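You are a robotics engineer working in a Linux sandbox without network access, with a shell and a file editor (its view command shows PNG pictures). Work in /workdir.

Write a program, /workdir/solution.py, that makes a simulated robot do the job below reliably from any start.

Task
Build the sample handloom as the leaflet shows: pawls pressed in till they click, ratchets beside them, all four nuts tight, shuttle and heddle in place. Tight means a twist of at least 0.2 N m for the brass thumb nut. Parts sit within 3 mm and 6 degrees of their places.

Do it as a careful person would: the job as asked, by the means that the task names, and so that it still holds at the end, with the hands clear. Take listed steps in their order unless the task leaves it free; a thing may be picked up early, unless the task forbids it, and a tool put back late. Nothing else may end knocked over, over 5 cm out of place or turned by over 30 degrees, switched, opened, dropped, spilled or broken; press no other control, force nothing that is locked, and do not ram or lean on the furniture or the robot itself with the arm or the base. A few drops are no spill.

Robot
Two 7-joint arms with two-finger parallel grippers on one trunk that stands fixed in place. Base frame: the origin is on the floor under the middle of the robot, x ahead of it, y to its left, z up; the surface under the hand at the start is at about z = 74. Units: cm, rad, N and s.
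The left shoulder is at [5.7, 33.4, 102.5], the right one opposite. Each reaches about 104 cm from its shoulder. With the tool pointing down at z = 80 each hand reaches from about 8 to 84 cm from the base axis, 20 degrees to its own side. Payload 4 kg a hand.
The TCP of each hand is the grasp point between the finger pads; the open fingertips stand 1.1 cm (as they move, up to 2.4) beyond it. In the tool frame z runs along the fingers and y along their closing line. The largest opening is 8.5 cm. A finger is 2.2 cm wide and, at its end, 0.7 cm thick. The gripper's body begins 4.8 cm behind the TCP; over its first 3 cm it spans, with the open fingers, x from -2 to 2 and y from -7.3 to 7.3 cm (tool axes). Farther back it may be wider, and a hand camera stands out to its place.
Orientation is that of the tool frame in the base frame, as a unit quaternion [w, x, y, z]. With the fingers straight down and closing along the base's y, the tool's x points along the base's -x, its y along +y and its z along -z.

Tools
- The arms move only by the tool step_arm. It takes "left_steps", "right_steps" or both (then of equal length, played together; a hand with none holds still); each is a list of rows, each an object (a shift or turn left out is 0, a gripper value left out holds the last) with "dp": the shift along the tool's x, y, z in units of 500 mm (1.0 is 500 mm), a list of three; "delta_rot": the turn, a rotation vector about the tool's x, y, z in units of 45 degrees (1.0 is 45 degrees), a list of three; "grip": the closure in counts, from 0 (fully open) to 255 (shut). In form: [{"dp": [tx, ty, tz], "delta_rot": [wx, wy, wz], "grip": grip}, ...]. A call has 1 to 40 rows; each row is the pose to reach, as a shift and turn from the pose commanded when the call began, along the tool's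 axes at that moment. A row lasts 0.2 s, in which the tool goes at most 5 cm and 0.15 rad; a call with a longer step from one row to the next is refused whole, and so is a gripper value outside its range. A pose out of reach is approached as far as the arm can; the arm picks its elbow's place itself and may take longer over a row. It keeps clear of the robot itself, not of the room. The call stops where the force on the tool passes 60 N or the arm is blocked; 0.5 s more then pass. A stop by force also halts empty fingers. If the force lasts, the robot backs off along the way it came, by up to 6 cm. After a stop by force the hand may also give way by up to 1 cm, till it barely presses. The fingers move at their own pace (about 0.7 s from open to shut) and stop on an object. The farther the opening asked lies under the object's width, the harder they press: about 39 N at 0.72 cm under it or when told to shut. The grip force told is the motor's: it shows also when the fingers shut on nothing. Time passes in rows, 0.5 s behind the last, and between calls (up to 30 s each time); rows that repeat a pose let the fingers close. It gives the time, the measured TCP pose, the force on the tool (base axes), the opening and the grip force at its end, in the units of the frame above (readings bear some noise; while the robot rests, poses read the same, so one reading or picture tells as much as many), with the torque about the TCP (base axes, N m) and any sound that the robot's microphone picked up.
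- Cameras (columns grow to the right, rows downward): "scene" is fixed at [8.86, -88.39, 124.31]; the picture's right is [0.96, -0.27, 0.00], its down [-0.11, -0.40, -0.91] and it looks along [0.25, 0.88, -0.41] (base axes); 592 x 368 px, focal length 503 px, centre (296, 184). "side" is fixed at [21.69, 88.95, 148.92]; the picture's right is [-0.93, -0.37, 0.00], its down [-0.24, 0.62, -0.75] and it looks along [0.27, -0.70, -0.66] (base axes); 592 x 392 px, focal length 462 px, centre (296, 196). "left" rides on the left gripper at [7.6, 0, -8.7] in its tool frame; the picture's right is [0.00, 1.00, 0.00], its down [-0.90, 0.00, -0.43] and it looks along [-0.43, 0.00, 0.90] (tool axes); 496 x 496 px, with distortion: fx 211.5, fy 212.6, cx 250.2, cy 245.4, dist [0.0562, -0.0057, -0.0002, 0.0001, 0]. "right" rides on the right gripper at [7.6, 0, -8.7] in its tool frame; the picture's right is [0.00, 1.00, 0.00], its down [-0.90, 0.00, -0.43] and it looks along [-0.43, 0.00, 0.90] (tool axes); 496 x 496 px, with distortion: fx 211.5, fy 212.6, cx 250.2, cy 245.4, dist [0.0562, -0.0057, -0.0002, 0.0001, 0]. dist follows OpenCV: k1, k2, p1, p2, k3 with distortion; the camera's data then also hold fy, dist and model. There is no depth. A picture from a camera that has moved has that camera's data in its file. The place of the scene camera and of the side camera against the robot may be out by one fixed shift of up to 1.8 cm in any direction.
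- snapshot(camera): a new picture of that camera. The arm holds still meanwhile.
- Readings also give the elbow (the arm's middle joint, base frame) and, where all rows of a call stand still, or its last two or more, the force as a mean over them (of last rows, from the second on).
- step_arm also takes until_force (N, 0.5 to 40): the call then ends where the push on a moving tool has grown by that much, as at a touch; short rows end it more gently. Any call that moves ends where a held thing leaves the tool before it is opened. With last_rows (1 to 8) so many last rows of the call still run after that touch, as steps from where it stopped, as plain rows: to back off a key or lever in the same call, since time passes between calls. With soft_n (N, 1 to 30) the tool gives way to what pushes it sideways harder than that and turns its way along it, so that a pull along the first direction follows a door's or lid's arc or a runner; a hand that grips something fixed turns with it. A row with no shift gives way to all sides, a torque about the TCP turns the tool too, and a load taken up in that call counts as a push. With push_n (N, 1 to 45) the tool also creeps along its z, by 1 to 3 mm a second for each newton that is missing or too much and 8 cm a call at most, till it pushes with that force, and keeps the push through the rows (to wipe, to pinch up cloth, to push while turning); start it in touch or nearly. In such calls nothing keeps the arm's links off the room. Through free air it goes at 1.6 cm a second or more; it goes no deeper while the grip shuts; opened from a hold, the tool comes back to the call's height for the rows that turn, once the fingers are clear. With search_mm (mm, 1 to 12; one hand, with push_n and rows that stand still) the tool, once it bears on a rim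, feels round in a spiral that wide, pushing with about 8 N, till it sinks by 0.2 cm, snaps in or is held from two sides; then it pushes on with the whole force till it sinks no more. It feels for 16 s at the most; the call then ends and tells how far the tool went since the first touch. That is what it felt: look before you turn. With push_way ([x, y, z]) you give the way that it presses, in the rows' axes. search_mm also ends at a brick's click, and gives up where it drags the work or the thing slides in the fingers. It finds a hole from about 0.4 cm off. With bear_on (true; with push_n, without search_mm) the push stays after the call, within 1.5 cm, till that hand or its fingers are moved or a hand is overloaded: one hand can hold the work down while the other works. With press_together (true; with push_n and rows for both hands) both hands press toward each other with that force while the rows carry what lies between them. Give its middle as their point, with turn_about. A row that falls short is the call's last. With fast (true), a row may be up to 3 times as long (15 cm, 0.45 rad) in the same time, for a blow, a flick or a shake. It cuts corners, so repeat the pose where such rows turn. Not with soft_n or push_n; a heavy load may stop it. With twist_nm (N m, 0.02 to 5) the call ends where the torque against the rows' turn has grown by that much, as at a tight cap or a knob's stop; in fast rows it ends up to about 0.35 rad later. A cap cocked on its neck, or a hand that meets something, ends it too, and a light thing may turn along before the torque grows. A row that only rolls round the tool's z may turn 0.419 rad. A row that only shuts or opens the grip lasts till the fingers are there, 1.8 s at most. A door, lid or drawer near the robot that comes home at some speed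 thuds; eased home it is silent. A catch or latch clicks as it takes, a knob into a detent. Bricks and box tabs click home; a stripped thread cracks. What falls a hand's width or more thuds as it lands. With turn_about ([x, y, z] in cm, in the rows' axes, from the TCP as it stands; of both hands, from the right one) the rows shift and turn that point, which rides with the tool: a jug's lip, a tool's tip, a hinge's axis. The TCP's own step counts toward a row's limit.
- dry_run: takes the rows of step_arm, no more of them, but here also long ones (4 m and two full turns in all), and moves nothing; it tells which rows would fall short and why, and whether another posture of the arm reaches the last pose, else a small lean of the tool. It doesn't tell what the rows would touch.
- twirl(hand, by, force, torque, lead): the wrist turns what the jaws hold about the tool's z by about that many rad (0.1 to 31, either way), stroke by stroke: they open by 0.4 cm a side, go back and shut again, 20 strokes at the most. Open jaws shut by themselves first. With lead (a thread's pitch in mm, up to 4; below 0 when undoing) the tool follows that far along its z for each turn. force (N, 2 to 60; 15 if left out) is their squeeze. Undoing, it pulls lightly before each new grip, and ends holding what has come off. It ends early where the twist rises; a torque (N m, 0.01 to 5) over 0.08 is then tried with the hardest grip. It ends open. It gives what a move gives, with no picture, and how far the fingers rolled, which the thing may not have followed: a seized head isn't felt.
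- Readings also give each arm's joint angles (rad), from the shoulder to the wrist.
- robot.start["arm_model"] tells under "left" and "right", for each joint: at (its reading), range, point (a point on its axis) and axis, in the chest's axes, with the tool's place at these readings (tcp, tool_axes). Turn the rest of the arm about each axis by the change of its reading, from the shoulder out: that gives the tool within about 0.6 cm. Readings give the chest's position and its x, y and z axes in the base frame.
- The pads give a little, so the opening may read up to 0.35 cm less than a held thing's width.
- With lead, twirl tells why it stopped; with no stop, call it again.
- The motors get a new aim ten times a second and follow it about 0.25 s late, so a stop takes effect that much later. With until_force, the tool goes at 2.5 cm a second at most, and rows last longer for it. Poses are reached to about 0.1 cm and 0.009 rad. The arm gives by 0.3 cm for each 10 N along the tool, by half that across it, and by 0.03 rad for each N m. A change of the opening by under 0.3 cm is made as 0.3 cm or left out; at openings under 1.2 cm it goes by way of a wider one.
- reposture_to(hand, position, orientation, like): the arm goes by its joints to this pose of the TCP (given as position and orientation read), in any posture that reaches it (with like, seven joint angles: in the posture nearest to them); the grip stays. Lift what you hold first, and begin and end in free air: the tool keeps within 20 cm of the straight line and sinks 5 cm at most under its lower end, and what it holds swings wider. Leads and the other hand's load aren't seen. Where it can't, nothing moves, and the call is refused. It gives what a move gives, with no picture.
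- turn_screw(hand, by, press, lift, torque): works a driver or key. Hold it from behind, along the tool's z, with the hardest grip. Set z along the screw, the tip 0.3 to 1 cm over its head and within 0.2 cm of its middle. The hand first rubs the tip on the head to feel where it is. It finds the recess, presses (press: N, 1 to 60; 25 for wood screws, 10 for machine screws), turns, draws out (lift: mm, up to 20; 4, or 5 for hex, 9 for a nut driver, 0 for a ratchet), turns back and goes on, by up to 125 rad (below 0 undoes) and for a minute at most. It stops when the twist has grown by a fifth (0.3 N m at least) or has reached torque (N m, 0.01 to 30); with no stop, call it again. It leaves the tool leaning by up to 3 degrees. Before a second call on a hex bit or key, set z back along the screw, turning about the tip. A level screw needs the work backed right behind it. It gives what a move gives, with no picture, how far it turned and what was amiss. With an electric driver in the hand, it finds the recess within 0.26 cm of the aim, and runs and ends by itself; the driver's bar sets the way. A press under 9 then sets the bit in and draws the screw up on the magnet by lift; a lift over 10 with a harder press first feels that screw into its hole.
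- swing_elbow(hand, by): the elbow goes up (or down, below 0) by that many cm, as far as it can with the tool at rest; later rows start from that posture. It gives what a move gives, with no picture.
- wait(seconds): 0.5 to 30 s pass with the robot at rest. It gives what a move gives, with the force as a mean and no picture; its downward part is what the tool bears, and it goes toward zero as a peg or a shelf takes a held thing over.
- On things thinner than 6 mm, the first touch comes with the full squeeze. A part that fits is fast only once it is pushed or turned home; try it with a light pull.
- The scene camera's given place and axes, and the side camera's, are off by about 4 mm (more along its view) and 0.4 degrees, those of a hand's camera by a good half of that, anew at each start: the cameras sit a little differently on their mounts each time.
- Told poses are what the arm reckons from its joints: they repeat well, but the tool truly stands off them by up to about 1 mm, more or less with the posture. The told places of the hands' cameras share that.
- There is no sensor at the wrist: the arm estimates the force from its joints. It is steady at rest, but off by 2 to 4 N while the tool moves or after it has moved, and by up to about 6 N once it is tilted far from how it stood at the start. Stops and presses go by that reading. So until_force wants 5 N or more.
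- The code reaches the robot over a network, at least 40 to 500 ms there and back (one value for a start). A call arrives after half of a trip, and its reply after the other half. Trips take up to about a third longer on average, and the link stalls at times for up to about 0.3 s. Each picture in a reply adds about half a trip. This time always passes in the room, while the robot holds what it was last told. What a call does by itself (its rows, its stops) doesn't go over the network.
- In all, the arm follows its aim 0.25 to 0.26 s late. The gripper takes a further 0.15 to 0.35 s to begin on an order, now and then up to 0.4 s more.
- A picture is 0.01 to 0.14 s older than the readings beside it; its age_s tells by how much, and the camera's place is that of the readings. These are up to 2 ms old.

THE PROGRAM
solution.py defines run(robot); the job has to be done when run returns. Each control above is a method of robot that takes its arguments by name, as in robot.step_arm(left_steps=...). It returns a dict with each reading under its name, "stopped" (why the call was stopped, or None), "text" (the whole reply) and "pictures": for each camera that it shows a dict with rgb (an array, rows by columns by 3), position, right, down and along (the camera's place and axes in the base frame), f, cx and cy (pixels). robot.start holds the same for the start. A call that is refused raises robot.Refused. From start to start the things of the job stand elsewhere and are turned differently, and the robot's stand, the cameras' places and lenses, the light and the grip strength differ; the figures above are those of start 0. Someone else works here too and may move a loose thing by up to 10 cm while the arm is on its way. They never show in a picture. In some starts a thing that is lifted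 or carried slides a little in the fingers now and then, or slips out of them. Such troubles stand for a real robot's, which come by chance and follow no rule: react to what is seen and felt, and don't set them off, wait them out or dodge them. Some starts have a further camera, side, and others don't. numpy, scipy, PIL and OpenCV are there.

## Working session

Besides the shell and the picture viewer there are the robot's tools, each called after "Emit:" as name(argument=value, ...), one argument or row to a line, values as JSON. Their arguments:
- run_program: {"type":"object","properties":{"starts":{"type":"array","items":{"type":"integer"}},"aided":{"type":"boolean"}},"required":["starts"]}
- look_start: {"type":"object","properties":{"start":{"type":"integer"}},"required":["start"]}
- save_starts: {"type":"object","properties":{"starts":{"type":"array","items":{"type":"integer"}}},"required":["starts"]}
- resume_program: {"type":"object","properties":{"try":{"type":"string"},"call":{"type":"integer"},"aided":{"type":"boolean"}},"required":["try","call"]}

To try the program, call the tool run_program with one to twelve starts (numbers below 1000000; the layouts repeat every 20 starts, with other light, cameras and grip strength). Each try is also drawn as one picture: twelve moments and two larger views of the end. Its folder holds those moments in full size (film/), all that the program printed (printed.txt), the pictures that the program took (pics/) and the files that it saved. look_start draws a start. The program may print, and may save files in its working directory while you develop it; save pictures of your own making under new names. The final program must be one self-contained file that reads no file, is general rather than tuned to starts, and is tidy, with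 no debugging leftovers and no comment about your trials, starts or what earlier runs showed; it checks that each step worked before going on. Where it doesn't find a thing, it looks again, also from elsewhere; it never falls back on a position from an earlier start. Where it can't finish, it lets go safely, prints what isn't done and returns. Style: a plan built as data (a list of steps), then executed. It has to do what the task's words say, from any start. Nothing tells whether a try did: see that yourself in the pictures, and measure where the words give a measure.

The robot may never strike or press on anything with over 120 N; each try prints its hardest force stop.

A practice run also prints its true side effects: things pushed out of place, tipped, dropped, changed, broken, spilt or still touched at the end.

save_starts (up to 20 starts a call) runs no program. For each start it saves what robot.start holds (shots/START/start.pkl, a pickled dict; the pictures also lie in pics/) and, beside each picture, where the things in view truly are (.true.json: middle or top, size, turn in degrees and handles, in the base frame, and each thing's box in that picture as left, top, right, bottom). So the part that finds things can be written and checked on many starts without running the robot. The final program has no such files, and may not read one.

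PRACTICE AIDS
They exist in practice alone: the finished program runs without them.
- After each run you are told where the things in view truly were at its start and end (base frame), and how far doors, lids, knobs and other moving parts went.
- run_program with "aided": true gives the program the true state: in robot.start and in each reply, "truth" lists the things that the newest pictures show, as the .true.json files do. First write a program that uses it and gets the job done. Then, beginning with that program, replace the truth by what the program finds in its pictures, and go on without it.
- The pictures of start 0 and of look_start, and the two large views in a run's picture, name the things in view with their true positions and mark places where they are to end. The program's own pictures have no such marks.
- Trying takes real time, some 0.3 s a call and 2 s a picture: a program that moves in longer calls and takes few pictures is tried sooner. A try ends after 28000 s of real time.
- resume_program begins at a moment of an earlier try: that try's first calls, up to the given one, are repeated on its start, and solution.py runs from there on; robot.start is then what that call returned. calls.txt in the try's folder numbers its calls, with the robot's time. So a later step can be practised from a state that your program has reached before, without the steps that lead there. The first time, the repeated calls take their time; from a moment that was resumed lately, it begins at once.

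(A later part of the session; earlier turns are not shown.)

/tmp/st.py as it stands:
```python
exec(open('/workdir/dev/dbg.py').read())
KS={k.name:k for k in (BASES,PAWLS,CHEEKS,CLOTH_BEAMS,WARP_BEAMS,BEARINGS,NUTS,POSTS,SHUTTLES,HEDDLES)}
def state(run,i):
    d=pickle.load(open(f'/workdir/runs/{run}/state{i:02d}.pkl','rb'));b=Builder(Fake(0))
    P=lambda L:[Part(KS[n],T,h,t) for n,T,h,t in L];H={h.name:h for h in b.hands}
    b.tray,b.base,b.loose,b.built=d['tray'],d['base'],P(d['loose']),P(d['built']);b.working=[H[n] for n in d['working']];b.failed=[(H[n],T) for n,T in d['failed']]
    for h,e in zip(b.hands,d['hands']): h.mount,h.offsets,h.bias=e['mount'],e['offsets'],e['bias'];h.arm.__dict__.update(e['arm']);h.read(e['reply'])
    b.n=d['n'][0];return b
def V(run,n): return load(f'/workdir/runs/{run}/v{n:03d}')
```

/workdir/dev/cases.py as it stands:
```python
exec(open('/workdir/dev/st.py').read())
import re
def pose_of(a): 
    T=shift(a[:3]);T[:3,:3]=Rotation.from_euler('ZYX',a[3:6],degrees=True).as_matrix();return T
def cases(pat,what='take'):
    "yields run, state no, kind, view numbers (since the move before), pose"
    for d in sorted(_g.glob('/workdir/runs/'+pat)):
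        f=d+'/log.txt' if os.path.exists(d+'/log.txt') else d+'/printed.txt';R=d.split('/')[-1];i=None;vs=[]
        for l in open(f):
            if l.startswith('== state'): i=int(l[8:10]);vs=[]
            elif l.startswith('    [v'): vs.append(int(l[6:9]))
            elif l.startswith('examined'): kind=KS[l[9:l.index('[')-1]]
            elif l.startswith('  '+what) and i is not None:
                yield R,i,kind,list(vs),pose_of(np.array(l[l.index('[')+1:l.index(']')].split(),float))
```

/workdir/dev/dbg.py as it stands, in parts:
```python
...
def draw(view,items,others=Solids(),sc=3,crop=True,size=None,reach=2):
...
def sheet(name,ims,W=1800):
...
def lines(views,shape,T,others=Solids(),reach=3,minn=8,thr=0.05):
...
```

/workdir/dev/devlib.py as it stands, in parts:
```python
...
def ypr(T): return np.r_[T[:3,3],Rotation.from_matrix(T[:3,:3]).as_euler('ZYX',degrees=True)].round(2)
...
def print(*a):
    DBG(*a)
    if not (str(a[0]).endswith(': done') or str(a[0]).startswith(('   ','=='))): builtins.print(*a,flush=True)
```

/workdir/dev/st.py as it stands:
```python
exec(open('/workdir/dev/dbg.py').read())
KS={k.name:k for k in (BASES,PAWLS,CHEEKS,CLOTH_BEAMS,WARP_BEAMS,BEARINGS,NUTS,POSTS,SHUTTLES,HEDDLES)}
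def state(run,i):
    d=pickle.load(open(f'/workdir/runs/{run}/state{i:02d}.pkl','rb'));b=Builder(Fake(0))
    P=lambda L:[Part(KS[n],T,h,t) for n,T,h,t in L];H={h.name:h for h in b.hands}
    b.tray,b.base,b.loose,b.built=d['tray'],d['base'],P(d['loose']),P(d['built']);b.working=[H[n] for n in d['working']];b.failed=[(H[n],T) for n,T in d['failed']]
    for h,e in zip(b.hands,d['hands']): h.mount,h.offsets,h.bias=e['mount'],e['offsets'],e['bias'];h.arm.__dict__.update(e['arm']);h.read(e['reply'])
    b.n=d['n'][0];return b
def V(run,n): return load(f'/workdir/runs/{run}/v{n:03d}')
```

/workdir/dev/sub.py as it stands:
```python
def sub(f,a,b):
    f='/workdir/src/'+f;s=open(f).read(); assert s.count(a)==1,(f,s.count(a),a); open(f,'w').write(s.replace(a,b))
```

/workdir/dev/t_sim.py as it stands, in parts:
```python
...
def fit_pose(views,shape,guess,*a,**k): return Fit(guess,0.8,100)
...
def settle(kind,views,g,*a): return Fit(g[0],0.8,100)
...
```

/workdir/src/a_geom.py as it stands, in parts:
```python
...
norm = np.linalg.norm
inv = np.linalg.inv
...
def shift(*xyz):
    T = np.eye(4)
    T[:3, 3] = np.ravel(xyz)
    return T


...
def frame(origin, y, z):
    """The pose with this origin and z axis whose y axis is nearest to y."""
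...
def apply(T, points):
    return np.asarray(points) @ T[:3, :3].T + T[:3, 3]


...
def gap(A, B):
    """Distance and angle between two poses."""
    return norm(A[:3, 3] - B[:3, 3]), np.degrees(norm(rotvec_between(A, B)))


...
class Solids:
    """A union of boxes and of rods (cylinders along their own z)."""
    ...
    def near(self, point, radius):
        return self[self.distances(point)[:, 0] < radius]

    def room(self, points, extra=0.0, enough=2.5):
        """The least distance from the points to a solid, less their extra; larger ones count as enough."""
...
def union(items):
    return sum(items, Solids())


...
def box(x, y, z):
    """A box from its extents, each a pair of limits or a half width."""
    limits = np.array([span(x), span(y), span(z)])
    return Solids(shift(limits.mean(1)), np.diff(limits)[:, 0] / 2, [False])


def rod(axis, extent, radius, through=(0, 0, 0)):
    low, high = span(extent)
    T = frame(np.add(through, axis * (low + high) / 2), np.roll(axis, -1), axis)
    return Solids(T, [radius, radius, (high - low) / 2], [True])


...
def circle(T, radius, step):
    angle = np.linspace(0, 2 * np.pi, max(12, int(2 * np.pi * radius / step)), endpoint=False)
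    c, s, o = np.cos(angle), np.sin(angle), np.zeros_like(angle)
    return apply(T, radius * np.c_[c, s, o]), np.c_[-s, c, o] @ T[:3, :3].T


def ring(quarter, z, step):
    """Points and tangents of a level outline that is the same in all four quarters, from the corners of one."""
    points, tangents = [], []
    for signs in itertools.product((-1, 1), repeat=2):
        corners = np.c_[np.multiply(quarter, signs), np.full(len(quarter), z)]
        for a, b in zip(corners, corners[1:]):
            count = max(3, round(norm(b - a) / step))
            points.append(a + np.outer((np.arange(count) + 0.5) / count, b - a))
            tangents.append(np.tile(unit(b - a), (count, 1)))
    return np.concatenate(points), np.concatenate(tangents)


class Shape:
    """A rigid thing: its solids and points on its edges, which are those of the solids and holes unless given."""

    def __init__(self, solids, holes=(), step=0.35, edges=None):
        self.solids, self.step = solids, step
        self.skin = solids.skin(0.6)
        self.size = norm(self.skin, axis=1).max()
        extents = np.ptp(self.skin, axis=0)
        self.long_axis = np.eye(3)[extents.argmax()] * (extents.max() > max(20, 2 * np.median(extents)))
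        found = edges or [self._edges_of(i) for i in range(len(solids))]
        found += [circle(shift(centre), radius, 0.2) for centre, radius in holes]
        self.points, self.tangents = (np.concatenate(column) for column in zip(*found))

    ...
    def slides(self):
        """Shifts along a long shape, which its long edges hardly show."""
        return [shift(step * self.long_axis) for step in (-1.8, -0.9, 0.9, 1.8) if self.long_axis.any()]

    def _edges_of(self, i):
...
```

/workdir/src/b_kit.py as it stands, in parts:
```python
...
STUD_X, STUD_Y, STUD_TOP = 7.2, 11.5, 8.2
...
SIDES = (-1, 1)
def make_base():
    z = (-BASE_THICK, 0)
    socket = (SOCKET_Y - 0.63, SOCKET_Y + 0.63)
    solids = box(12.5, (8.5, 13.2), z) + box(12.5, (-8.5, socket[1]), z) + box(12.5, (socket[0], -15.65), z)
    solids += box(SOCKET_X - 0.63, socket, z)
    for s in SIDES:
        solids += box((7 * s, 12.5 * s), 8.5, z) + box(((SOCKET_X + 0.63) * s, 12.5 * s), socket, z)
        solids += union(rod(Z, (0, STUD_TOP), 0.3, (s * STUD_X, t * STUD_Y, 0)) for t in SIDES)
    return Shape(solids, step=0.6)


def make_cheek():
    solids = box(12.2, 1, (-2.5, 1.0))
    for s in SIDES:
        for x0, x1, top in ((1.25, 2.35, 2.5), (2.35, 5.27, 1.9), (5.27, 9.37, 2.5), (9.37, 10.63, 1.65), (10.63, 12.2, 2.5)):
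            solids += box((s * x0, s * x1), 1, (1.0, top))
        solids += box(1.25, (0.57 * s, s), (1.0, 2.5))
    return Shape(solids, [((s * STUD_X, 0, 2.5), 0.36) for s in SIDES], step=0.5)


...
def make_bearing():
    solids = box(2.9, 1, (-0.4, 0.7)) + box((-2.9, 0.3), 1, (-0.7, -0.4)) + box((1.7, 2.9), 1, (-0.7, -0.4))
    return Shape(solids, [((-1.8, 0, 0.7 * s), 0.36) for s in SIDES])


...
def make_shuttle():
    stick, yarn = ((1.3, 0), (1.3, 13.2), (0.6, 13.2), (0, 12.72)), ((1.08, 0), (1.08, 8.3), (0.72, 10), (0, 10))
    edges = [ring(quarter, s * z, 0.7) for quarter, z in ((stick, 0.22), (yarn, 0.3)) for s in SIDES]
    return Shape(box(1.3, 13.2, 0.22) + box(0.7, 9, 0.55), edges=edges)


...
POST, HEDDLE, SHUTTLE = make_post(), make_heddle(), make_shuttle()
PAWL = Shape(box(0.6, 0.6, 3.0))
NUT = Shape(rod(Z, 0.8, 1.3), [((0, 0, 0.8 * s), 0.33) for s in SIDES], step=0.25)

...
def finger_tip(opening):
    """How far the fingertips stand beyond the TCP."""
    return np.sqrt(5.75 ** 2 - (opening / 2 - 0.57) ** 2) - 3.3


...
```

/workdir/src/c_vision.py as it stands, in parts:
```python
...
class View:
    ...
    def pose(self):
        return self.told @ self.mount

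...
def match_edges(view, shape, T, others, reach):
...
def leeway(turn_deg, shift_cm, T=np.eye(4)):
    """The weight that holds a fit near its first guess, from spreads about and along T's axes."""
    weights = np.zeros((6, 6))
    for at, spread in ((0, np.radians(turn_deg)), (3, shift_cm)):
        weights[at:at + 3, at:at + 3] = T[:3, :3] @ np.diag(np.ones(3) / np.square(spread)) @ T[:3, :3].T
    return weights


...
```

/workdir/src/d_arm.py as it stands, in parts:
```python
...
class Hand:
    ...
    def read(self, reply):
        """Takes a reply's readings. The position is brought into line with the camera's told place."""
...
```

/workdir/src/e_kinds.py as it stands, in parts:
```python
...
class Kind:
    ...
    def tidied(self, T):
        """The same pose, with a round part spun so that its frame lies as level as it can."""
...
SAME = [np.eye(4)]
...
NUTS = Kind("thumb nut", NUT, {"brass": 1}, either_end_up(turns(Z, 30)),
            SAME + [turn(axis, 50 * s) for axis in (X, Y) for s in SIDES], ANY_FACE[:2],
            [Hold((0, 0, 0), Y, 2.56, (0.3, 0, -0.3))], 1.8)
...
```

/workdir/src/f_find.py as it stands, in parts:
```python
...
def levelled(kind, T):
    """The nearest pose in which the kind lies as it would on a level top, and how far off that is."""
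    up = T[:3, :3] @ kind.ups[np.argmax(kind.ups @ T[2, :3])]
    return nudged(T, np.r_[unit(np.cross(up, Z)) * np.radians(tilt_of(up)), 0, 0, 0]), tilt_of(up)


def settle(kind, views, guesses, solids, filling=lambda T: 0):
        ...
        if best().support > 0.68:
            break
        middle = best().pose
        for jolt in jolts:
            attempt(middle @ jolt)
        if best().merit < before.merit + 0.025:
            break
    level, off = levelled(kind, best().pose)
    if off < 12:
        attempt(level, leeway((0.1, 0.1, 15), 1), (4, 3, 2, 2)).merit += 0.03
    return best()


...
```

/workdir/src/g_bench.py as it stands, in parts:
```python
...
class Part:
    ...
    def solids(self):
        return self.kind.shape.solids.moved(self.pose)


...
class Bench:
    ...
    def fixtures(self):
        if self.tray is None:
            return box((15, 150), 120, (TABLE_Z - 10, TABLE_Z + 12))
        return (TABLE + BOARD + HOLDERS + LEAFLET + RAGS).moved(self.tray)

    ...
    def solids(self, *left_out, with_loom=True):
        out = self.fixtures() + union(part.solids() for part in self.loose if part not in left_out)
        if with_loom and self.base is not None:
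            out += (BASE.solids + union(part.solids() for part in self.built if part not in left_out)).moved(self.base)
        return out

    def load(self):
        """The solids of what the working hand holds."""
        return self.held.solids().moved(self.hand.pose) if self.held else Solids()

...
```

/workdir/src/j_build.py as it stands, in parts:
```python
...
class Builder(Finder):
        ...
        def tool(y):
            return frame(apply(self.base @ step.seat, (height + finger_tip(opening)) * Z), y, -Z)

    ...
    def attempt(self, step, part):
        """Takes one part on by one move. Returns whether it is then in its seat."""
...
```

```bash
cd /workdir; cat > /tmp/a.py <<'E'
exec(open('/workdir/dev/cases.py').read())
R='019_start40'
T=pose_of(np.array([44.49,35.25,79.13,90,0,0.03]))
ims=[draw(V(R,n),[(HEDDLE,T)],size=880) for n in (236,237,238)]
v=V(R,239);tool=v.d['tool'];P=tool@inv(frame((0,0,3.7-0.7+finger_tip(1.2)),X,-Z))
print(ypr(P))
ims.append(draw(v,[(HEDDLE,P)],size=880))
sheet('a',ims)
E
python3 /tmp/a.py
```

```text
[  44.37    7.02   91.61 -179.47   -0.05    0.11]
```

View /workdir/v/a.png

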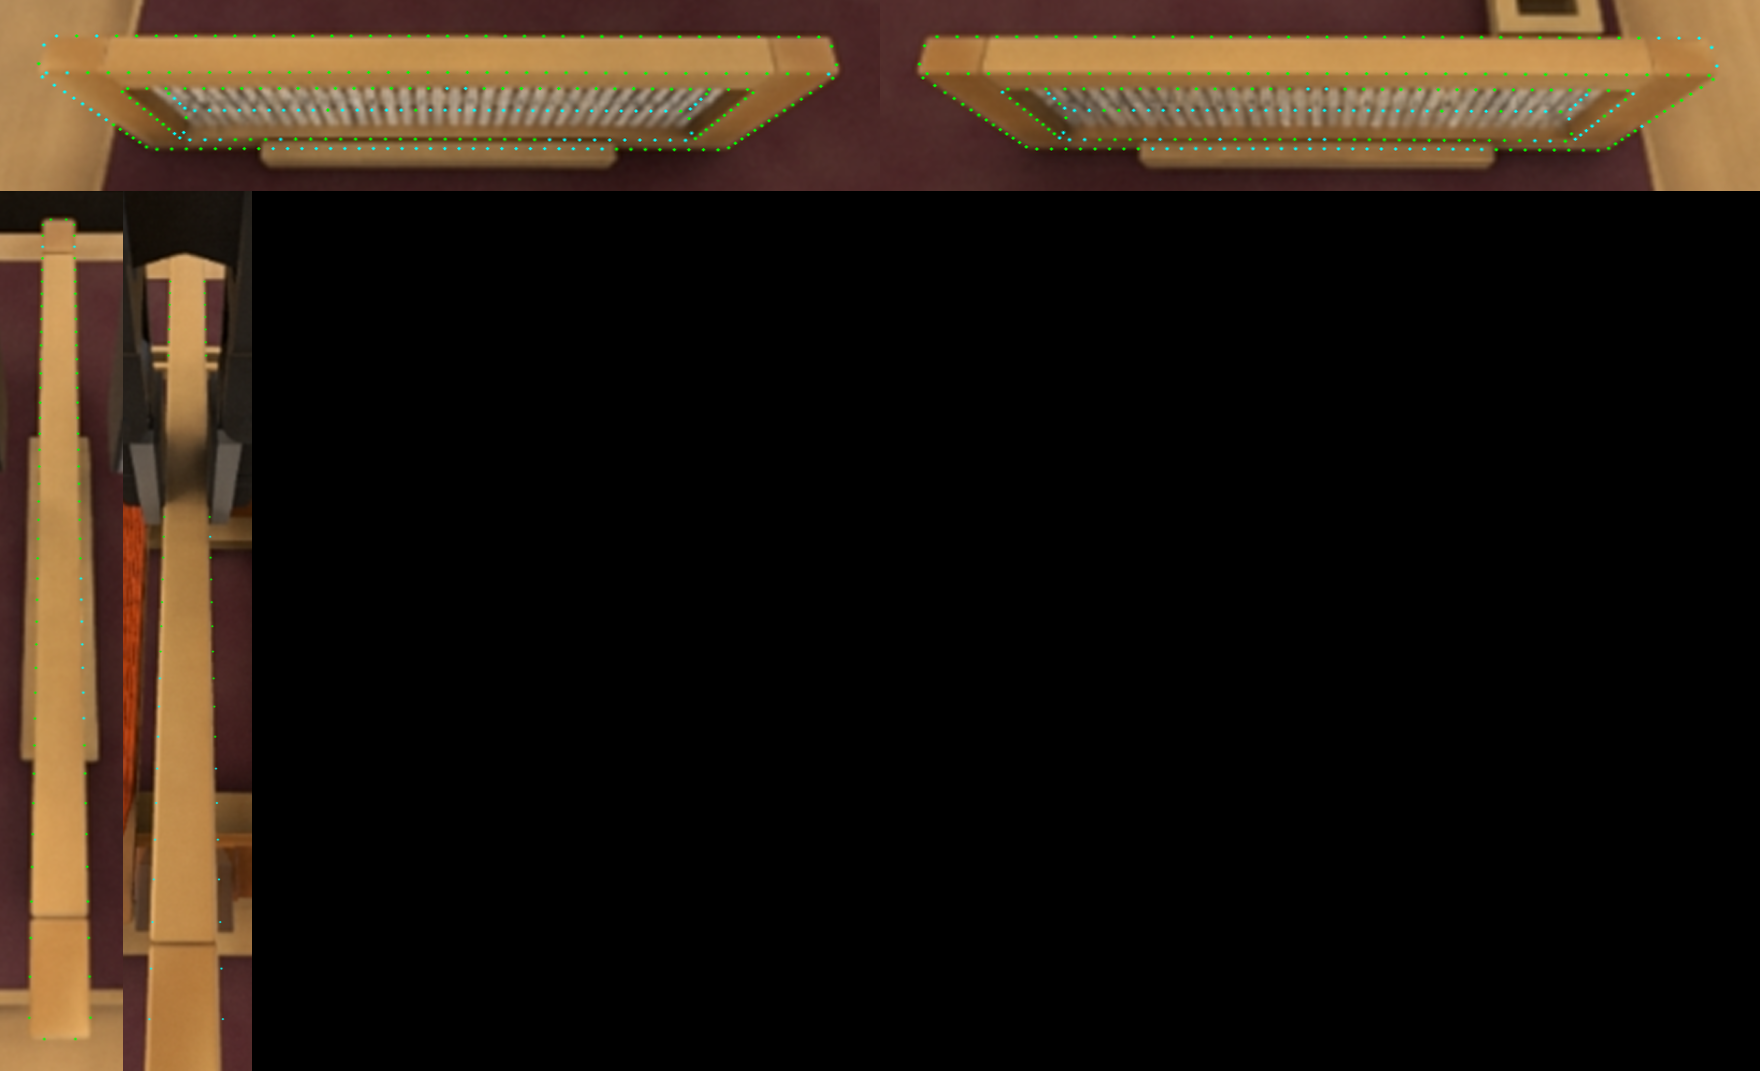

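```bash
cd /workdir; cat > /tmp/a.py <<'E'
exec(open('/workdir/dev/cases.py').read())
ims=[]
for R,i,kind,vs,T in cases('019*'):
    if kind is NUTS and len(ims)<32:
        L=levelled(NUTS,T)[0]
        for n in vs[-3:]+[vs[-1]+1]:
            v=V(R,n)
            c=T[:3,3] if n<=vs[-1] else apply(v.d['tool'],(0,0,2.1))
            r=int(2.0*211/norm(c-v.eye)); ims.append(raw(v,110/r,c,r)[:220,:220])
sheet('a',ims)
E
python3 /tmp/a.py
```

```text
(no output)
```

View /workdir/v/a.png

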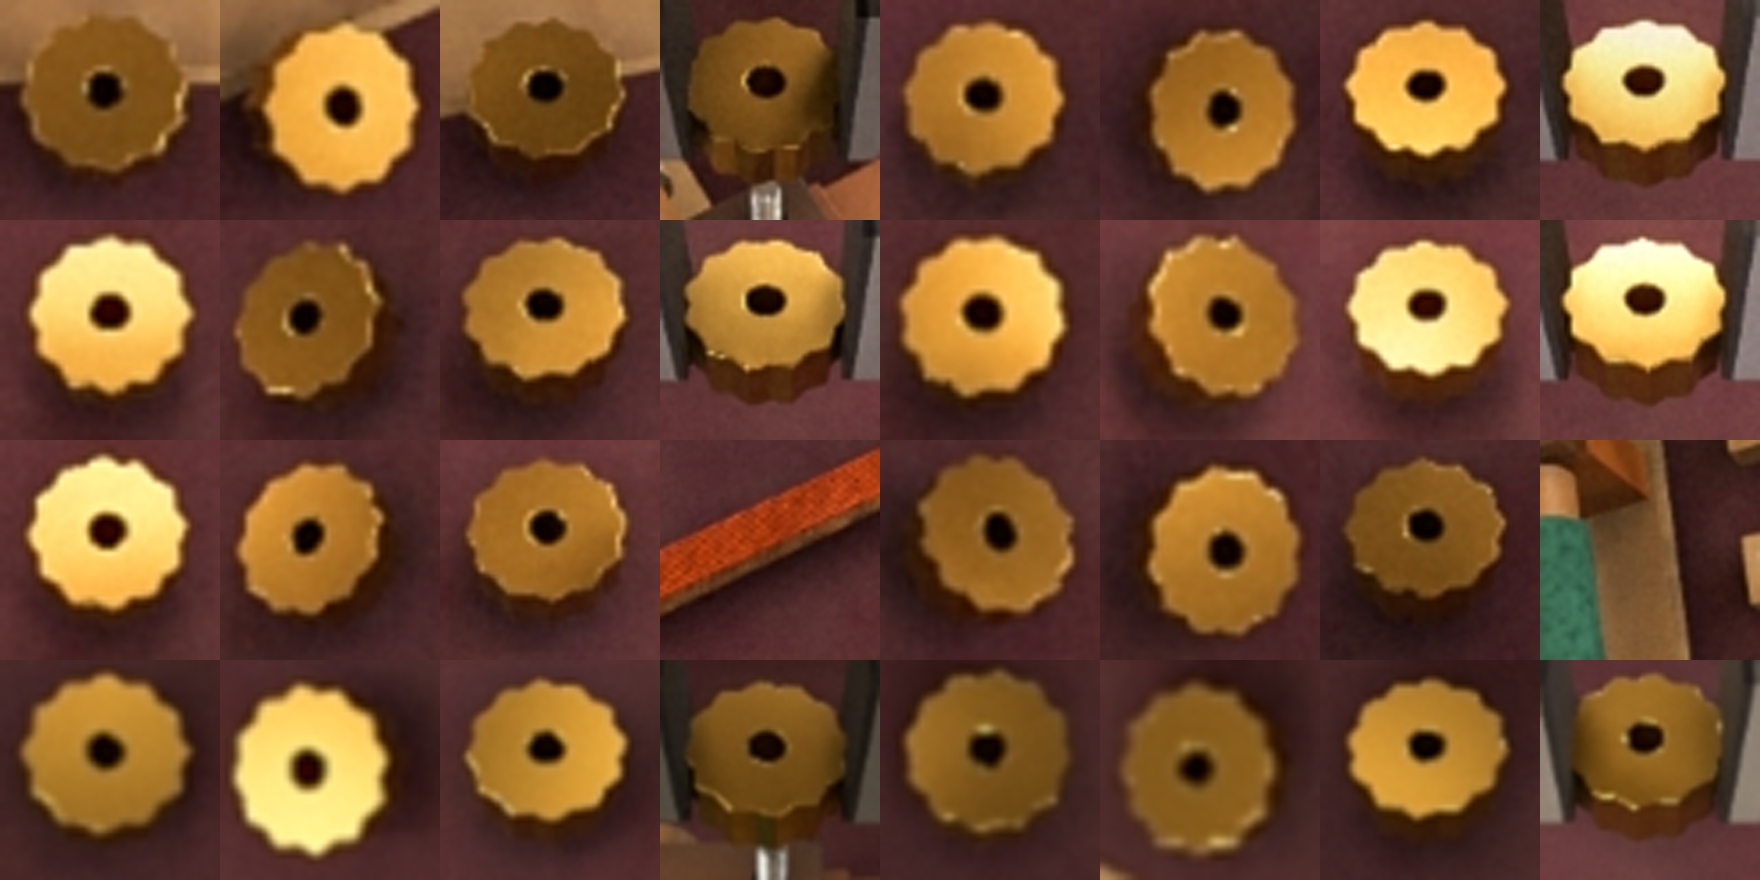

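```bash
cd /workdir; grep -h "found thumb nut" runs/018*/printed.txt | awk '{print $6,$8,$10}' | tr -d '[]' | sort -k2 -n | awk '{printf "(%s %s %s) ",$1,$2,$3}'; echo; python3 - <<'E'
import json,glob
for k in range(20):
    seen={}
    for f in glob.glob(f'/workdir/shots/{k}/pics/*.true.json'):
        d=json.load(open(f))
        L=d if isinstance(d,list) else d.get('things',d)
        for t in L:
            if 'nut' in t['name']: seen[tuple(t['middle'])]=t
    if k==0: print(list(seen.values())[0])
    print(k,[(m[2],t['size']) for m,t in seen.items()])
E
```

```text
(75.41 -0.01 0.66) (74.76 0 0.75) (74.81 0 0.69) (75.25 0 0.57) (75.28 0 0.56) (75.41 0 0.68) (75.41 0 0.69) (75.43 0 0.64) (75.44 0 0.76) (75.51 0 0.76) (75.53 0 0.74) (75.53 0 0.79) (75.53 0 0.82) (75.54 0 0.80) (75.56 0 0.68) (75.57 0 0.65) (75.57 0 0.71) (75.57 0 0.74) (75.59 0 0.71) (75.6 0 0.73) (75.64 0 0.64) (75.67 0 0.72) (75.48 0.01 0.69) (75.54 0.01 0.89) (75.54 0.31 0.80) (75.54 0.47 0.75) (75.53 1.2 0.78) (75.55 1.2 0.75) (75.56 1.2 0.76) (75.55 1.29 0.85) (75.57 2.11 0.68) (75.6 3.35 0.80) (75.53 3.72 0.66) (74.73 6.35 0.76) (74.99 7.74 0.78) (74.86 9.49 0.78) (74.53 28.06 0.58) (75.59 36.2 0.48) (75.25 81 0.58) (75.23 89.99 0.58) (75.19 90 0.61) Traceback (most recent call last):
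  File "<stdin>", line 8, in <module>
KeyError: 'middle'
```

```bash
cd /workdir; python3 - <<'E'
import json,glob
for k in range(20):
    seen={}
    for f in glob.glob(f'/workdir/shots/{k}/pics/*.true.json'):
        d=json.load(open(f))
        L=d if isinstance(d,list) else d.get('things',d)
        for t in L:
            if 'nut' in t['name']: seen[str([t[x] for x in t if x.startswith('mid')])]=t
    if k==0: print(str(list(seen.values())[0])[:400])
    print(k,[([t[x] for x in t if x.startswith('mid')][0][2],[t[x] for x in t if x.startswith('size')][0]) for m,t in seen.items()])
E
```

```text
{'name': 'brass thumb nut', 'centre': [40.9, -37.4, 75.6], 'size': [2.7, 2.7, 1.6], 'yaw': -172.0, 'tilt': 0, 'foot_top_z': [74.8, 76.4]}Traceback (most recent call last):
  File "<stdin>", line 10, in <module>
IndexError: list index out of range
```

```bash
cd /workdir; python3 - <<'E'
import json,glob
for k in range(20):
    seen={}
    for f in glob.glob(f'/workdir/shots/{k}/pics/*.true.json'):
        d=json.load(open(f))
        L=d if isinstance(d,list) else d.get('things',d)
        for t in L:
            if 'nut' in t['name'] or t.get('tilt',0)>2: seen[str(t['centre'])]=t
    print(k,' '.join('%s(%.1f,%s)'%(t['name'].split()[0][:4] if 'nut' not in t['name'] else '',t['centre'][2],t.get('tilt')) for m,t in seen.items()))
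E
```

```text
0 hedd(75.0,90) warp(77.2,90) clot(77.2,90) (75.6,0) (75.6,0)
1 warp(77.2,90) clot(77.2,90) (75.1,46) (75.6,0)
2 warp(77.2,90) clot(77.2,90) bear(75.3,17) (75.6,0) (74.8,0)
3 hedd(77.6,7) warp(77.2,90) clot(77.2,90) (74.9,10) (75.3,90)
4 warp(77.2,90) clot(77.2,90) bear(75.3,13) (75.6,0) (75.3,90)
5 hedd(75.0,90) warp(77.2,90) clot(77.2,90) (75.1,44) (75.6,0)
6 warp(77.2,90) clot(77.2,90) bear(75.3,25) (74.8,0) (75.6,0)
7 warp(77.2,90) clot(77.2,90) (75.6,0) (74.9,10)
8 warp(77.2,90) clot(77.2,90) (75.6,0) (75.6,0)
9 warp(77.2,90) clot(77.2,90) (75.6,0) (75.6,0)
10 warp(77.2,90) clot(77.2,90) (74.8,0) (75.2,53)
11 warp(77.2,90) clot(77.2,90) (75.6,0) (75.6,0)
12 hedd(75.0,90) warp(77.2,90) clot(77.2,90) bear(75.4,15) (75.6,0) (75.6,0)
13 warp(77.2,90) clot(77.2,90) (74.9,10) (74.8,0)
14 warp(77.2,90) clot(77.2,90) (75.6,0) (75.6,0)
15 warp(77.2,90) clot(77.2,90) (75.6,0) (74.8,0)
16 warp(77.2,90) clot(77.2,90) (75.6,0) (75.1,43)
17 warp(77.2,90) clot(77.2,90) (75.2,44) (75.3,90)
18 hedd(75.0,90) warp(77.2,90) clot(77.2,90) (75.6,0) (75.6,0)
19 hedd(75.2,94) warp(77.2,90) clot(77.2,90) bear(75.1,37) (74.9,11) (75.6,0)
```

```bash
cd /workdir; cat dev/sub.py; cat > /tmp/e.py <<'E'
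exec(open('/workdir/dev/sub.py').read())
sub('a_geom','''    """A rigid thing: its solids and points on its edges, which are those of the solids and holes unless given."""

    def __init__(self, solids, holes=(), step=0.35, edges=None):''','''    """A rigid thing: its solids, and points on their edges and on further lines that mark it."""

    def __init__(self, solids, marks=(), step=0.35, sharp=True):''')
sub('a_geom','''        found = edges or [self._edges_of(i) for i in range(len(solids))]
        found += [circle(shift(centre), radius, 0.2) for centre, radius in holes]
''','''        found = list(marks) + [self._edges_of(i) for i in range(len(solids)) if sharp]
''')
sub('a_geom','''def ring(quarter''','''def holes(radius, *centres):
    return [circle(shift(centre), radius, 0.1) for centre in centres]


def ring(quarter''')
sub('b_kit','[((s * STUD_X, 0, 2.5), 0.36) for s in SIDES]','holes(0.36, (-STUD_X, 0, 2.5), (STUD_X, 0, 2.5))')
sub('b_kit','[((-1.8, 0, 0.7 * s), 0.36) for s in SIDES]','holes(0.36, (-1.8, 0, -0.7), (-1.8, 0, 0.7))')
sub('b_kit','[((0, 0, 0.8 * s), 0.33) for s in SIDES]','holes(0.31, (0, 0, -0.8), (0, 0, 0.8))')
sub('b_kit','edges=edges)','edges, sharp=False)')
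sub('b_kit','''    return Shape(solids, step=0.6)


def make_shuttle''','''    joints = [ring(((0, y), (0.6, y)), 4.4, 0.15) for y in (10.15, 11.95)]
    return Shape(solids + box(0.1, 10.15, 3.0), joints, step=0.6)


def make_shuttle''')
E
python3 /tmp/e.py; cat > /tmp/a.py <<'E'
exec(open('/workdir/dev/cases.py').read())
R='019_start40'
T=pose_of(np.array([44.49,35.25,79.13,90,0,0.03]))
vs=[V(R,n) for n in (236,237,238)]
f=fit_pose(vs,HEDDLE,T);print(ypr(f.pose),f.support);T=f.pose
lines(vs,HEDDLE,T,minn=4,thr=0.03)
for s in HEDDLE.slides(): f=fit_pose(vs,HEDDLE,T@s);print(ypr(f.pose),f.support)
ims=[draw(v,[(HEDDLE,T)],size=1700,sc=5) for v in vs[:2]]
sheet('a',ims)
ims=[]
for R,i,kind,vs,T in cases('019*'):
    if kind is NUTS:
        L=levelled(NUTS,T)[0];vv=[V(R,n) for n in vs[-3:]]
        f=fit_pose(vv,NUT,L,hold=leeway(0.1,1));o=[]
        for v in vv:
            e=match_edges(v,NUT,f.pose,Solids(),3);P=apply(inv(f.pose),e.points);r=norm(P[:,:2],axis=1);rad=np.c_[P[:,:2]/r[:,None],0*r]@f.pose[:3,:3].T
            d=e.misses/((e.slopes*rad).sum(1))
            o+=[np.median((r+d)[m&(e.strengths>.5)]) if (m&(e.strengths>.5)).any() else 0 for m in ((r<0.5),(r>1)&(P[:,2]*np.sign(f.pose[2,2])>0.79))]
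        print(ypr(f.pose)[:3],'%.2f'%f.support,np.array(o))
E
python3 /tmp/a.py
```

```text
def sub(f,a,b):
    f='/workdir/src/'+f;s=open(f).read(); assert s.count(a)==1,(f,s.count(a),a); open(f,'w').write(s.replace(a,b))
[44.49 35.22 79.13 89.99  0.42  0.13] 0.6520809129043355
x [-10.15  -3.  ] -> [-10.19  -2.98] n 4 sd [0.12 0.21] r 1.04
y [-0.6 -4.4] -> [-0.4  -4.35] n 40 sd [0.06 0.22] r 0.52
y [-0.6 -3. ] -> [-0.74 -3.  ] n 53 sd [0.03 0.09] r 0.33
y [ 0.6 -4.4] -> [ 0.49 -4.37] n 40 sd [0.06 0.22] r 0.27
y [ 0.6 -3. ] -> [ 0.61 -2.76] n 54 sd [0.03 0.09] r 0.15
z [ -0.6  -11.95] -> [ -0.55 -11.92] n 14 sd [0.12 0.19] r 0.08
z [ -0.6  -10.15] -> [ -0.36 -10.26] n 13 sd [0.06 0.07] r 0.29
z [-0.6  10.15] -> [-0.61 10.02] n 14 sd [0.05 0.06] r 0.19
z [-0.6  11.95] -> [-0.56 11.93] n 14 sd [0.12 0.19] r 0.10
z [  0.6  -10.15] -> [  0.43 -10.31] n 14 sd [0.05 0.06] r 0.15
z [ 0.6  10.15] -> [ 0.44 10.33] n 15 sd [0.04 0.06] r 0.08
[46.34 35.2  79.11 89.98  0.75  0.15] 0.5229920701707538
[45.42 35.18 79.11 89.98  0.91  0.13] 0.391847835636375
[43.55 35.18 79.12 90.    0.97  0.1 ] 0.41552982824816476
[42.61 35.2  79.12 90.01  0.74  0.14] 0.5105922059000612
[ 40.8  -37.56  75.57] 0.71 [0.267 1.327 0.306 1.31  0.285 1.335]
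[ 52.88 -33.45  75.62] 0.69 [0.296 1.326 0.282 1.326 0.309 1.32 ]
[ 41.83 -19.01  75.59] 0.69 [0.318 1.317 0.274 1.344 0.298 1.316]
[ 41.54 -18.86  75.59] 0.71 [0.3   1.313 0.269 1.339 0.312 1.318]
[ 41.64 -18.93  75.62] 0.66 [0.305 1.307 0.275 1.341 0.288 1.321]
[ 32.21 -34.28  75.59] 0.70 [0.294 1.334 0.289 1.331 0.289 1.336]
[ 41.74 -18.87  75.56] 0.70 [0.29  1.322 0.297 1.324 0.286 1.338]
[26.51  7.23 75.58] 0.62 [0.264 1.344 0.23  1.365 0.288 1.329]
[ 41.43 -18.97  75.61] 0.61 [0.263 1.329 0.265 1.353 0.275 1.346]
[ 41.31 -18.9   75.61] 0.61 [0.271 1.35  0.262 1.343 0.272 1.332]
[ 41.49 -18.98  75.61] 0.61 [0.252 1.355 0.266 1.353 0.27  1.338]
[ 41.44 -18.88  75.51] 0.63 [0.263 1.353 0.254 1.359 0.296 1.324]
[ 41.4  -19.13  75.59] 0.69 [0.272 1.33  0.294 1.325 0.283 1.333]
[ 46.86 -39.81  74.79] 0.70 [0.276 1.273 0.31  1.319 0.279 1.271]
[ 41.62 -18.93  75.59] 0.69 [0.276 1.336 0.287 1.325 0.295 1.337]
[ 41.54 -18.95  75.56] 0.69 [0.275 1.335 0.284 1.325 0.305 1.324]Traceback (most recent call last):
  File "/tmp/e.py", line 2, in <module>
    sub('a_geom','''    """A rigid thing: its solids and points on its edges, which are those of the solids and holes unless given."""
    ~~~^^^^^^^^^^^^^^^^^^^^^^^^^^^^^^^^^^^^^^^^^^^^^^^^^^^^^^^^^^^^^^^^^^^^^^^^^^^^^^^^^^^^^^^^^^^^^^^^^^^^^^^^^^^^^^^^^^^^^^^^^^^^^^^
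    
    
        def __init__(self, solids, holes=(), step=0.35, edges=None):''','''    """A rigid thing: its solids, and points on their edges and on further lines that mark it."""
        ^^^^^^^^^^^^^^^^^^^^^^^^^^^^^^^^^^^^^^^^^^^^^^^^^^^^^^^^^^^^^^^^^^^^^^^^^^^^^^^^^^^^^^^^^^^^^^^^^^^^^^^^^^^^^^^^^^^^^^^^^^^^^^^^^^^^^^^^^^^^^^^^^^^^^^^^^^^^^^^^^^^^
    
    
        def __init__(self, solids, marks=(), step=0.35, sharp=True):''')
        ^^^^^^^^^^^^^^^^^^^^^^^^^^^^^^^^^^^^^^^^^^^^^^^^^^^^^^^^^^^^^^^^
  File "<string>", line 2, in sub
FileNotFoundError: [Errno 2] No such file or directory: '/workdir/src/a_geom'
```

View /workdir/v/a.png

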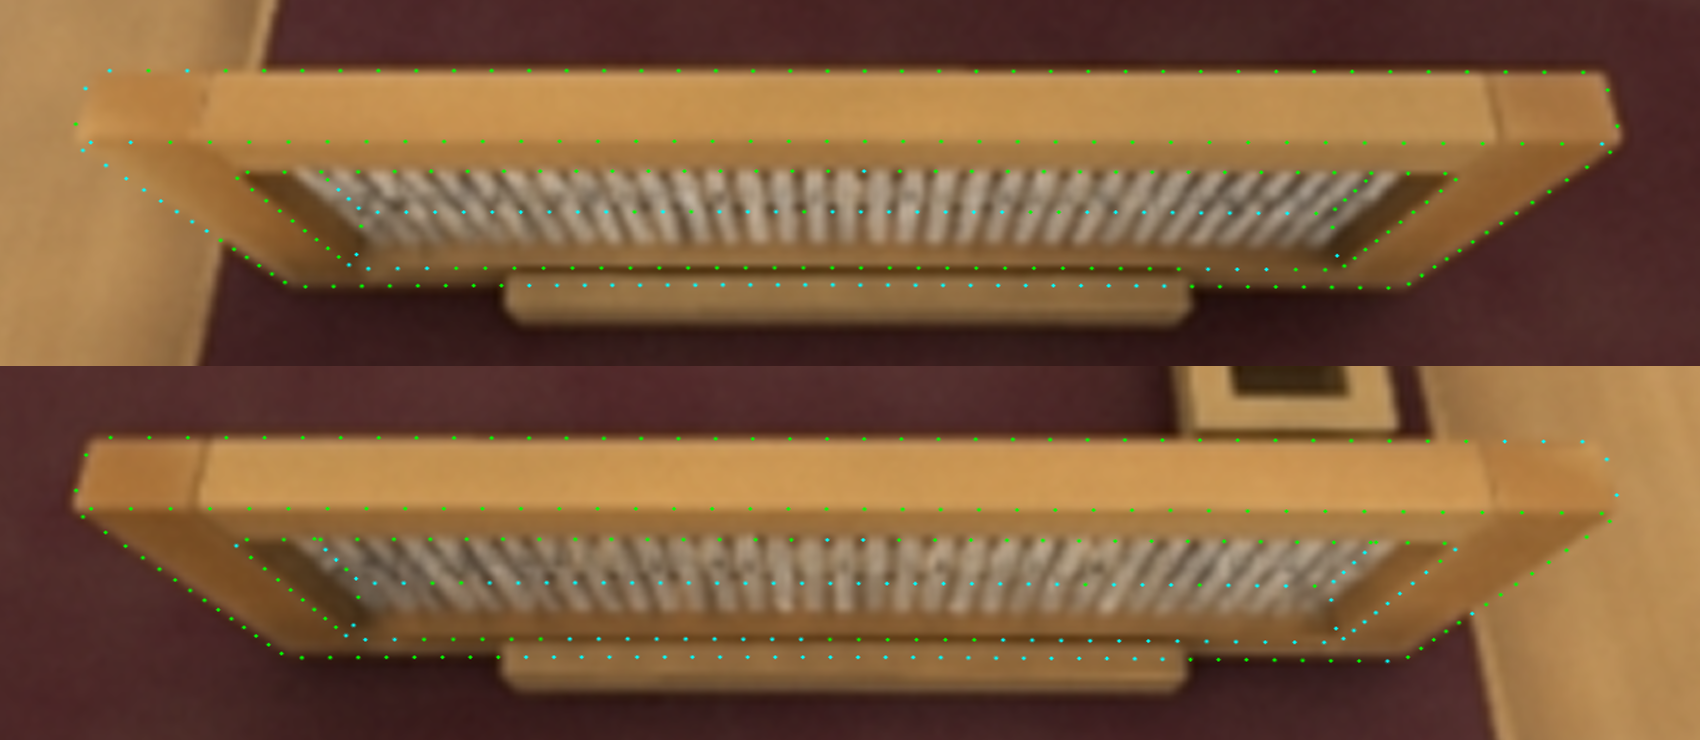

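```bash
cd /workdir; cat > dev/sub.py <<'E'
def sub(f,a,b):
    f='/workdir/src/'+f+('' if f.endswith('.py') else '.py');s=open(f).read(); assert s.count(a)==1,(f,s.count(a),a); open(f,'w').write(s.replace(a,b))
E
sed -i 's/holes(0.31/holes(0.29/' /tmp/e.py; cat >> /tmp/e.py <<'E'
sub('b_kit','rod(Z, 0.8, 1.3)','rod(Z, 0.8, 1.33)')
sub('f_find','''    if off < 12:
        attempt(level, leeway((0.1, 0.1, 15), 1), (4, 3, 2, 2)).merit += 0.03
''','''    if off < (18 if kind is NUTS else 12):
        fit = attempt(level, leeway((0.1, 0.1, 15), 1), (4, 3, 2, 2))
        nothing_to_lean_on = solids.room(apply(fit.pose, kind.shape.skin) + 0.5 * Z) > 0.3
        fit.merit += 0.2 if kind is NUTS and nothing_to_lean_on else 0.03
''')
E
python3 /tmp/e.py; cat > /tmp/a.py <<'E'
exec(open('/workdir/dev/cases.py').read())
R='019_start40'
T=pose_of(np.array([44.49,35.25,79.13,90,0,0.03]))
vs=[V(R,n) for n in (236,237,238)]
f=fit_pose(vs,HEDDLE,T);print(ypr(f.pose),f.support);T=f.pose
lines(vs,HEDDLE,T,minn=4,thr=0.03)
for s in HEDDLE.slides(): f=fit_pose(vs,HEDDLE,T@s);print(ypr(f.pose),f.support)
ims=[draw(v,[(HEDDLE,T)],size=1200,sc=5) for v in vs[:1]]
v=V(R,239);tool=v.d['tool'];P=tool@inv(frame((0,0,3.7-0.7+finger_tip(1.2)),X,-Z))
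for s in SAME+HEDDLE.slides(): f=fit_pose([v],HEDDLE,P@s,hold=leeway(0.1,0.2));print(ypr(f.pose),f.support,f.count)
sheet('a',ims)
for R,i,kind,vs,T in cases('01[89]*'):
    if kind is NUTS:
        b=state(R,i);vv=[V(R,n) for n in vs[-3:-1]];S=b.fixtures()+union(p.solids() for p in b.loose if gap(p.pose,T)[0]>1.5)
        f=settle(NUTS,vv,[T],S.near(T[:3,3],30));print(R[-2:],ypr(NUTS.tidied(f.pose))[[2,4]],'%.2f'%f.support,end=' | ')
E
python3 /tmp/a.py
```

```text
[44.49 35.24 79.13 90.    0.09  0.08] 0.609555545747209
x [-11.95   4.4 ] -> [-11.97   4.33] n 13 sd [0.05 0.14] r 0.11
x [-10.15   4.4 ] -> [-10.11   4.24] n 20 sd [0.03 0.09] r 0.10
x [10.15  4.4 ] -> [10.09  4.34] n 24 sd [0.05 0.07] r 0.07
y [-0.6 -4.4] -> [-0.44 -4.36] n 40 sd [0.06 0.22] r 0.41
y [-0.6 -3. ] -> [-0.75 -3.04] n 34 sd [0.07 0.22] r 1.23
y [-0.1 -3. ] -> [-0.03 -2.98] n 34 sd [0.07 0.21] r 0.09
y [ 0.1 -3. ] -> [-0.01 -2.97] n 34 sd [0.07 0.21] r 0.10
y [ 0.6 -4.4] -> [ 0.44 -4.36] n 40 sd [0.06 0.22] r 0.25
y [ 0.6 -3. ] -> [ 0.52 -2.98] n 34 sd [0.06 0.22] r 0.05
z [ -0.6  -11.95] -> [ -0.57 -11.93] n 14 sd [0.12 0.19] r 0.06
z [ -0.6  -10.15] -> [ -0.51 -10.09] n 9 sd [0.13 0.18] r 0.09
z [-0.6  10.15] -> [-0.55 10.12] n 10 sd [0.14 0.18] r 0.11
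z [ -0.1  -10.15] -> [  0.09 -10.  ] n 8 sd [0.14 0.18] r 0.26
z [-0.1  10.15] -> [ 0.09 10.  ] n 8 sd [0.14 0.18] r 0.22
z [  0.1  -10.15] -> [ -0.09 -10.  ] n 8 sd [0.14 0.18] r 0.21
z [ 0.1  10.15] -> [-0.06 10.03] n 8 sd [0.14 0.18] r 0.14
z [  0.6  -11.95] -> [  0.56 -11.92] n 6 sd [0.12 0.19] r 0.06
z [  0.6  -10.15] -> [  0.55 -10.12] n 9 sd [0.13 0.18] r 0.12
z [ 0.6  10.15] -> [ 0.56 10.12] n 10 sd [0.13 0.18] r 0.09
[46.37 35.23 79.13 89.99  0.25  0.03] 0.4707640420471124
[45.23 35.22 79.13 89.99  0.45  0.11] 0.3131039192497552
[43.86 35.21 79.13 89.99  0.51  0.12] 0.3276296153940219
[42.62 35.22 79.12 90.    0.37  0.07] 0.49774164248355024
[  44.34    7.07   91.62 -179.53   -0.05    0.11] 0.8506962154058941 57
[  44.32    8.87   91.62 -179.53   -0.05    0.11] 0.6426608577191543 63
[  44.33    7.92   91.63 -179.53   -0.05    0.11] 0.32779351916350635 65
[  44.35    6.12   91.62 -179.53   -0.05    0.11] 0.38993885442559834 57
[  44.35    5.15   91.6  -179.54   -0.05    0.12] 0.44502819189875475 58
20 [75.58 -0.  ] 0.75 | 20 [75.55 -0.  ] 0.74 | 20 [75.53  0.  ] 0.91 | 20 [74.72 -0.  ] 0.85 | 21 [75.53 -0.  ] 0.82 | 21 [75.59  0.  ] 0.79 | 21 [75.08 42.11] 0.78 | 21 [75.5  0. ] 0.92 | 21 [75.14 90.  ] 0.53 | 21 [75.5  0. ] 0.90 | 23 [75.51 -0.  ] 0.88 | 23 [75.51  0.  ] 0.84 | 23 [74.7   6.95] 0.87 | 23 [75.54  0.  ] 0.73 | 23 [75.51  0.  ] 0.84 | 23 [75.12 90.  ] 0.56 | 23 [75.54 -0.  ] 0.77 | 40 [75.54 -0.  ] 0.77 | 40 [75.56 -0.  ] 0.72 | 40 [75.61 -0.  ] 0.72 | 40 [75.54  0.  ] 0.86 | 40 [75.64 -0.  ] 0.67 | 40 [75.53  0.  ] 0.87 | 40 [75.53 -0.  ] 0.91 | 40 [75.5  0. ] 0.83 | 40 [75.55 -0.  ] 0.73 | 40 [75.59 -0.  ] 0.71 | 40 [75.56  0.  ] 0.76 | 40 [75.51 -0.  ] 0.83 | 40 [75.57  0.  ] 0.77 | 40 [74.83 10.58] 0.80 | 40 [75.57  0.  ] 0.74 | 40 [75.5 -0. ] 0.82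 | 
```

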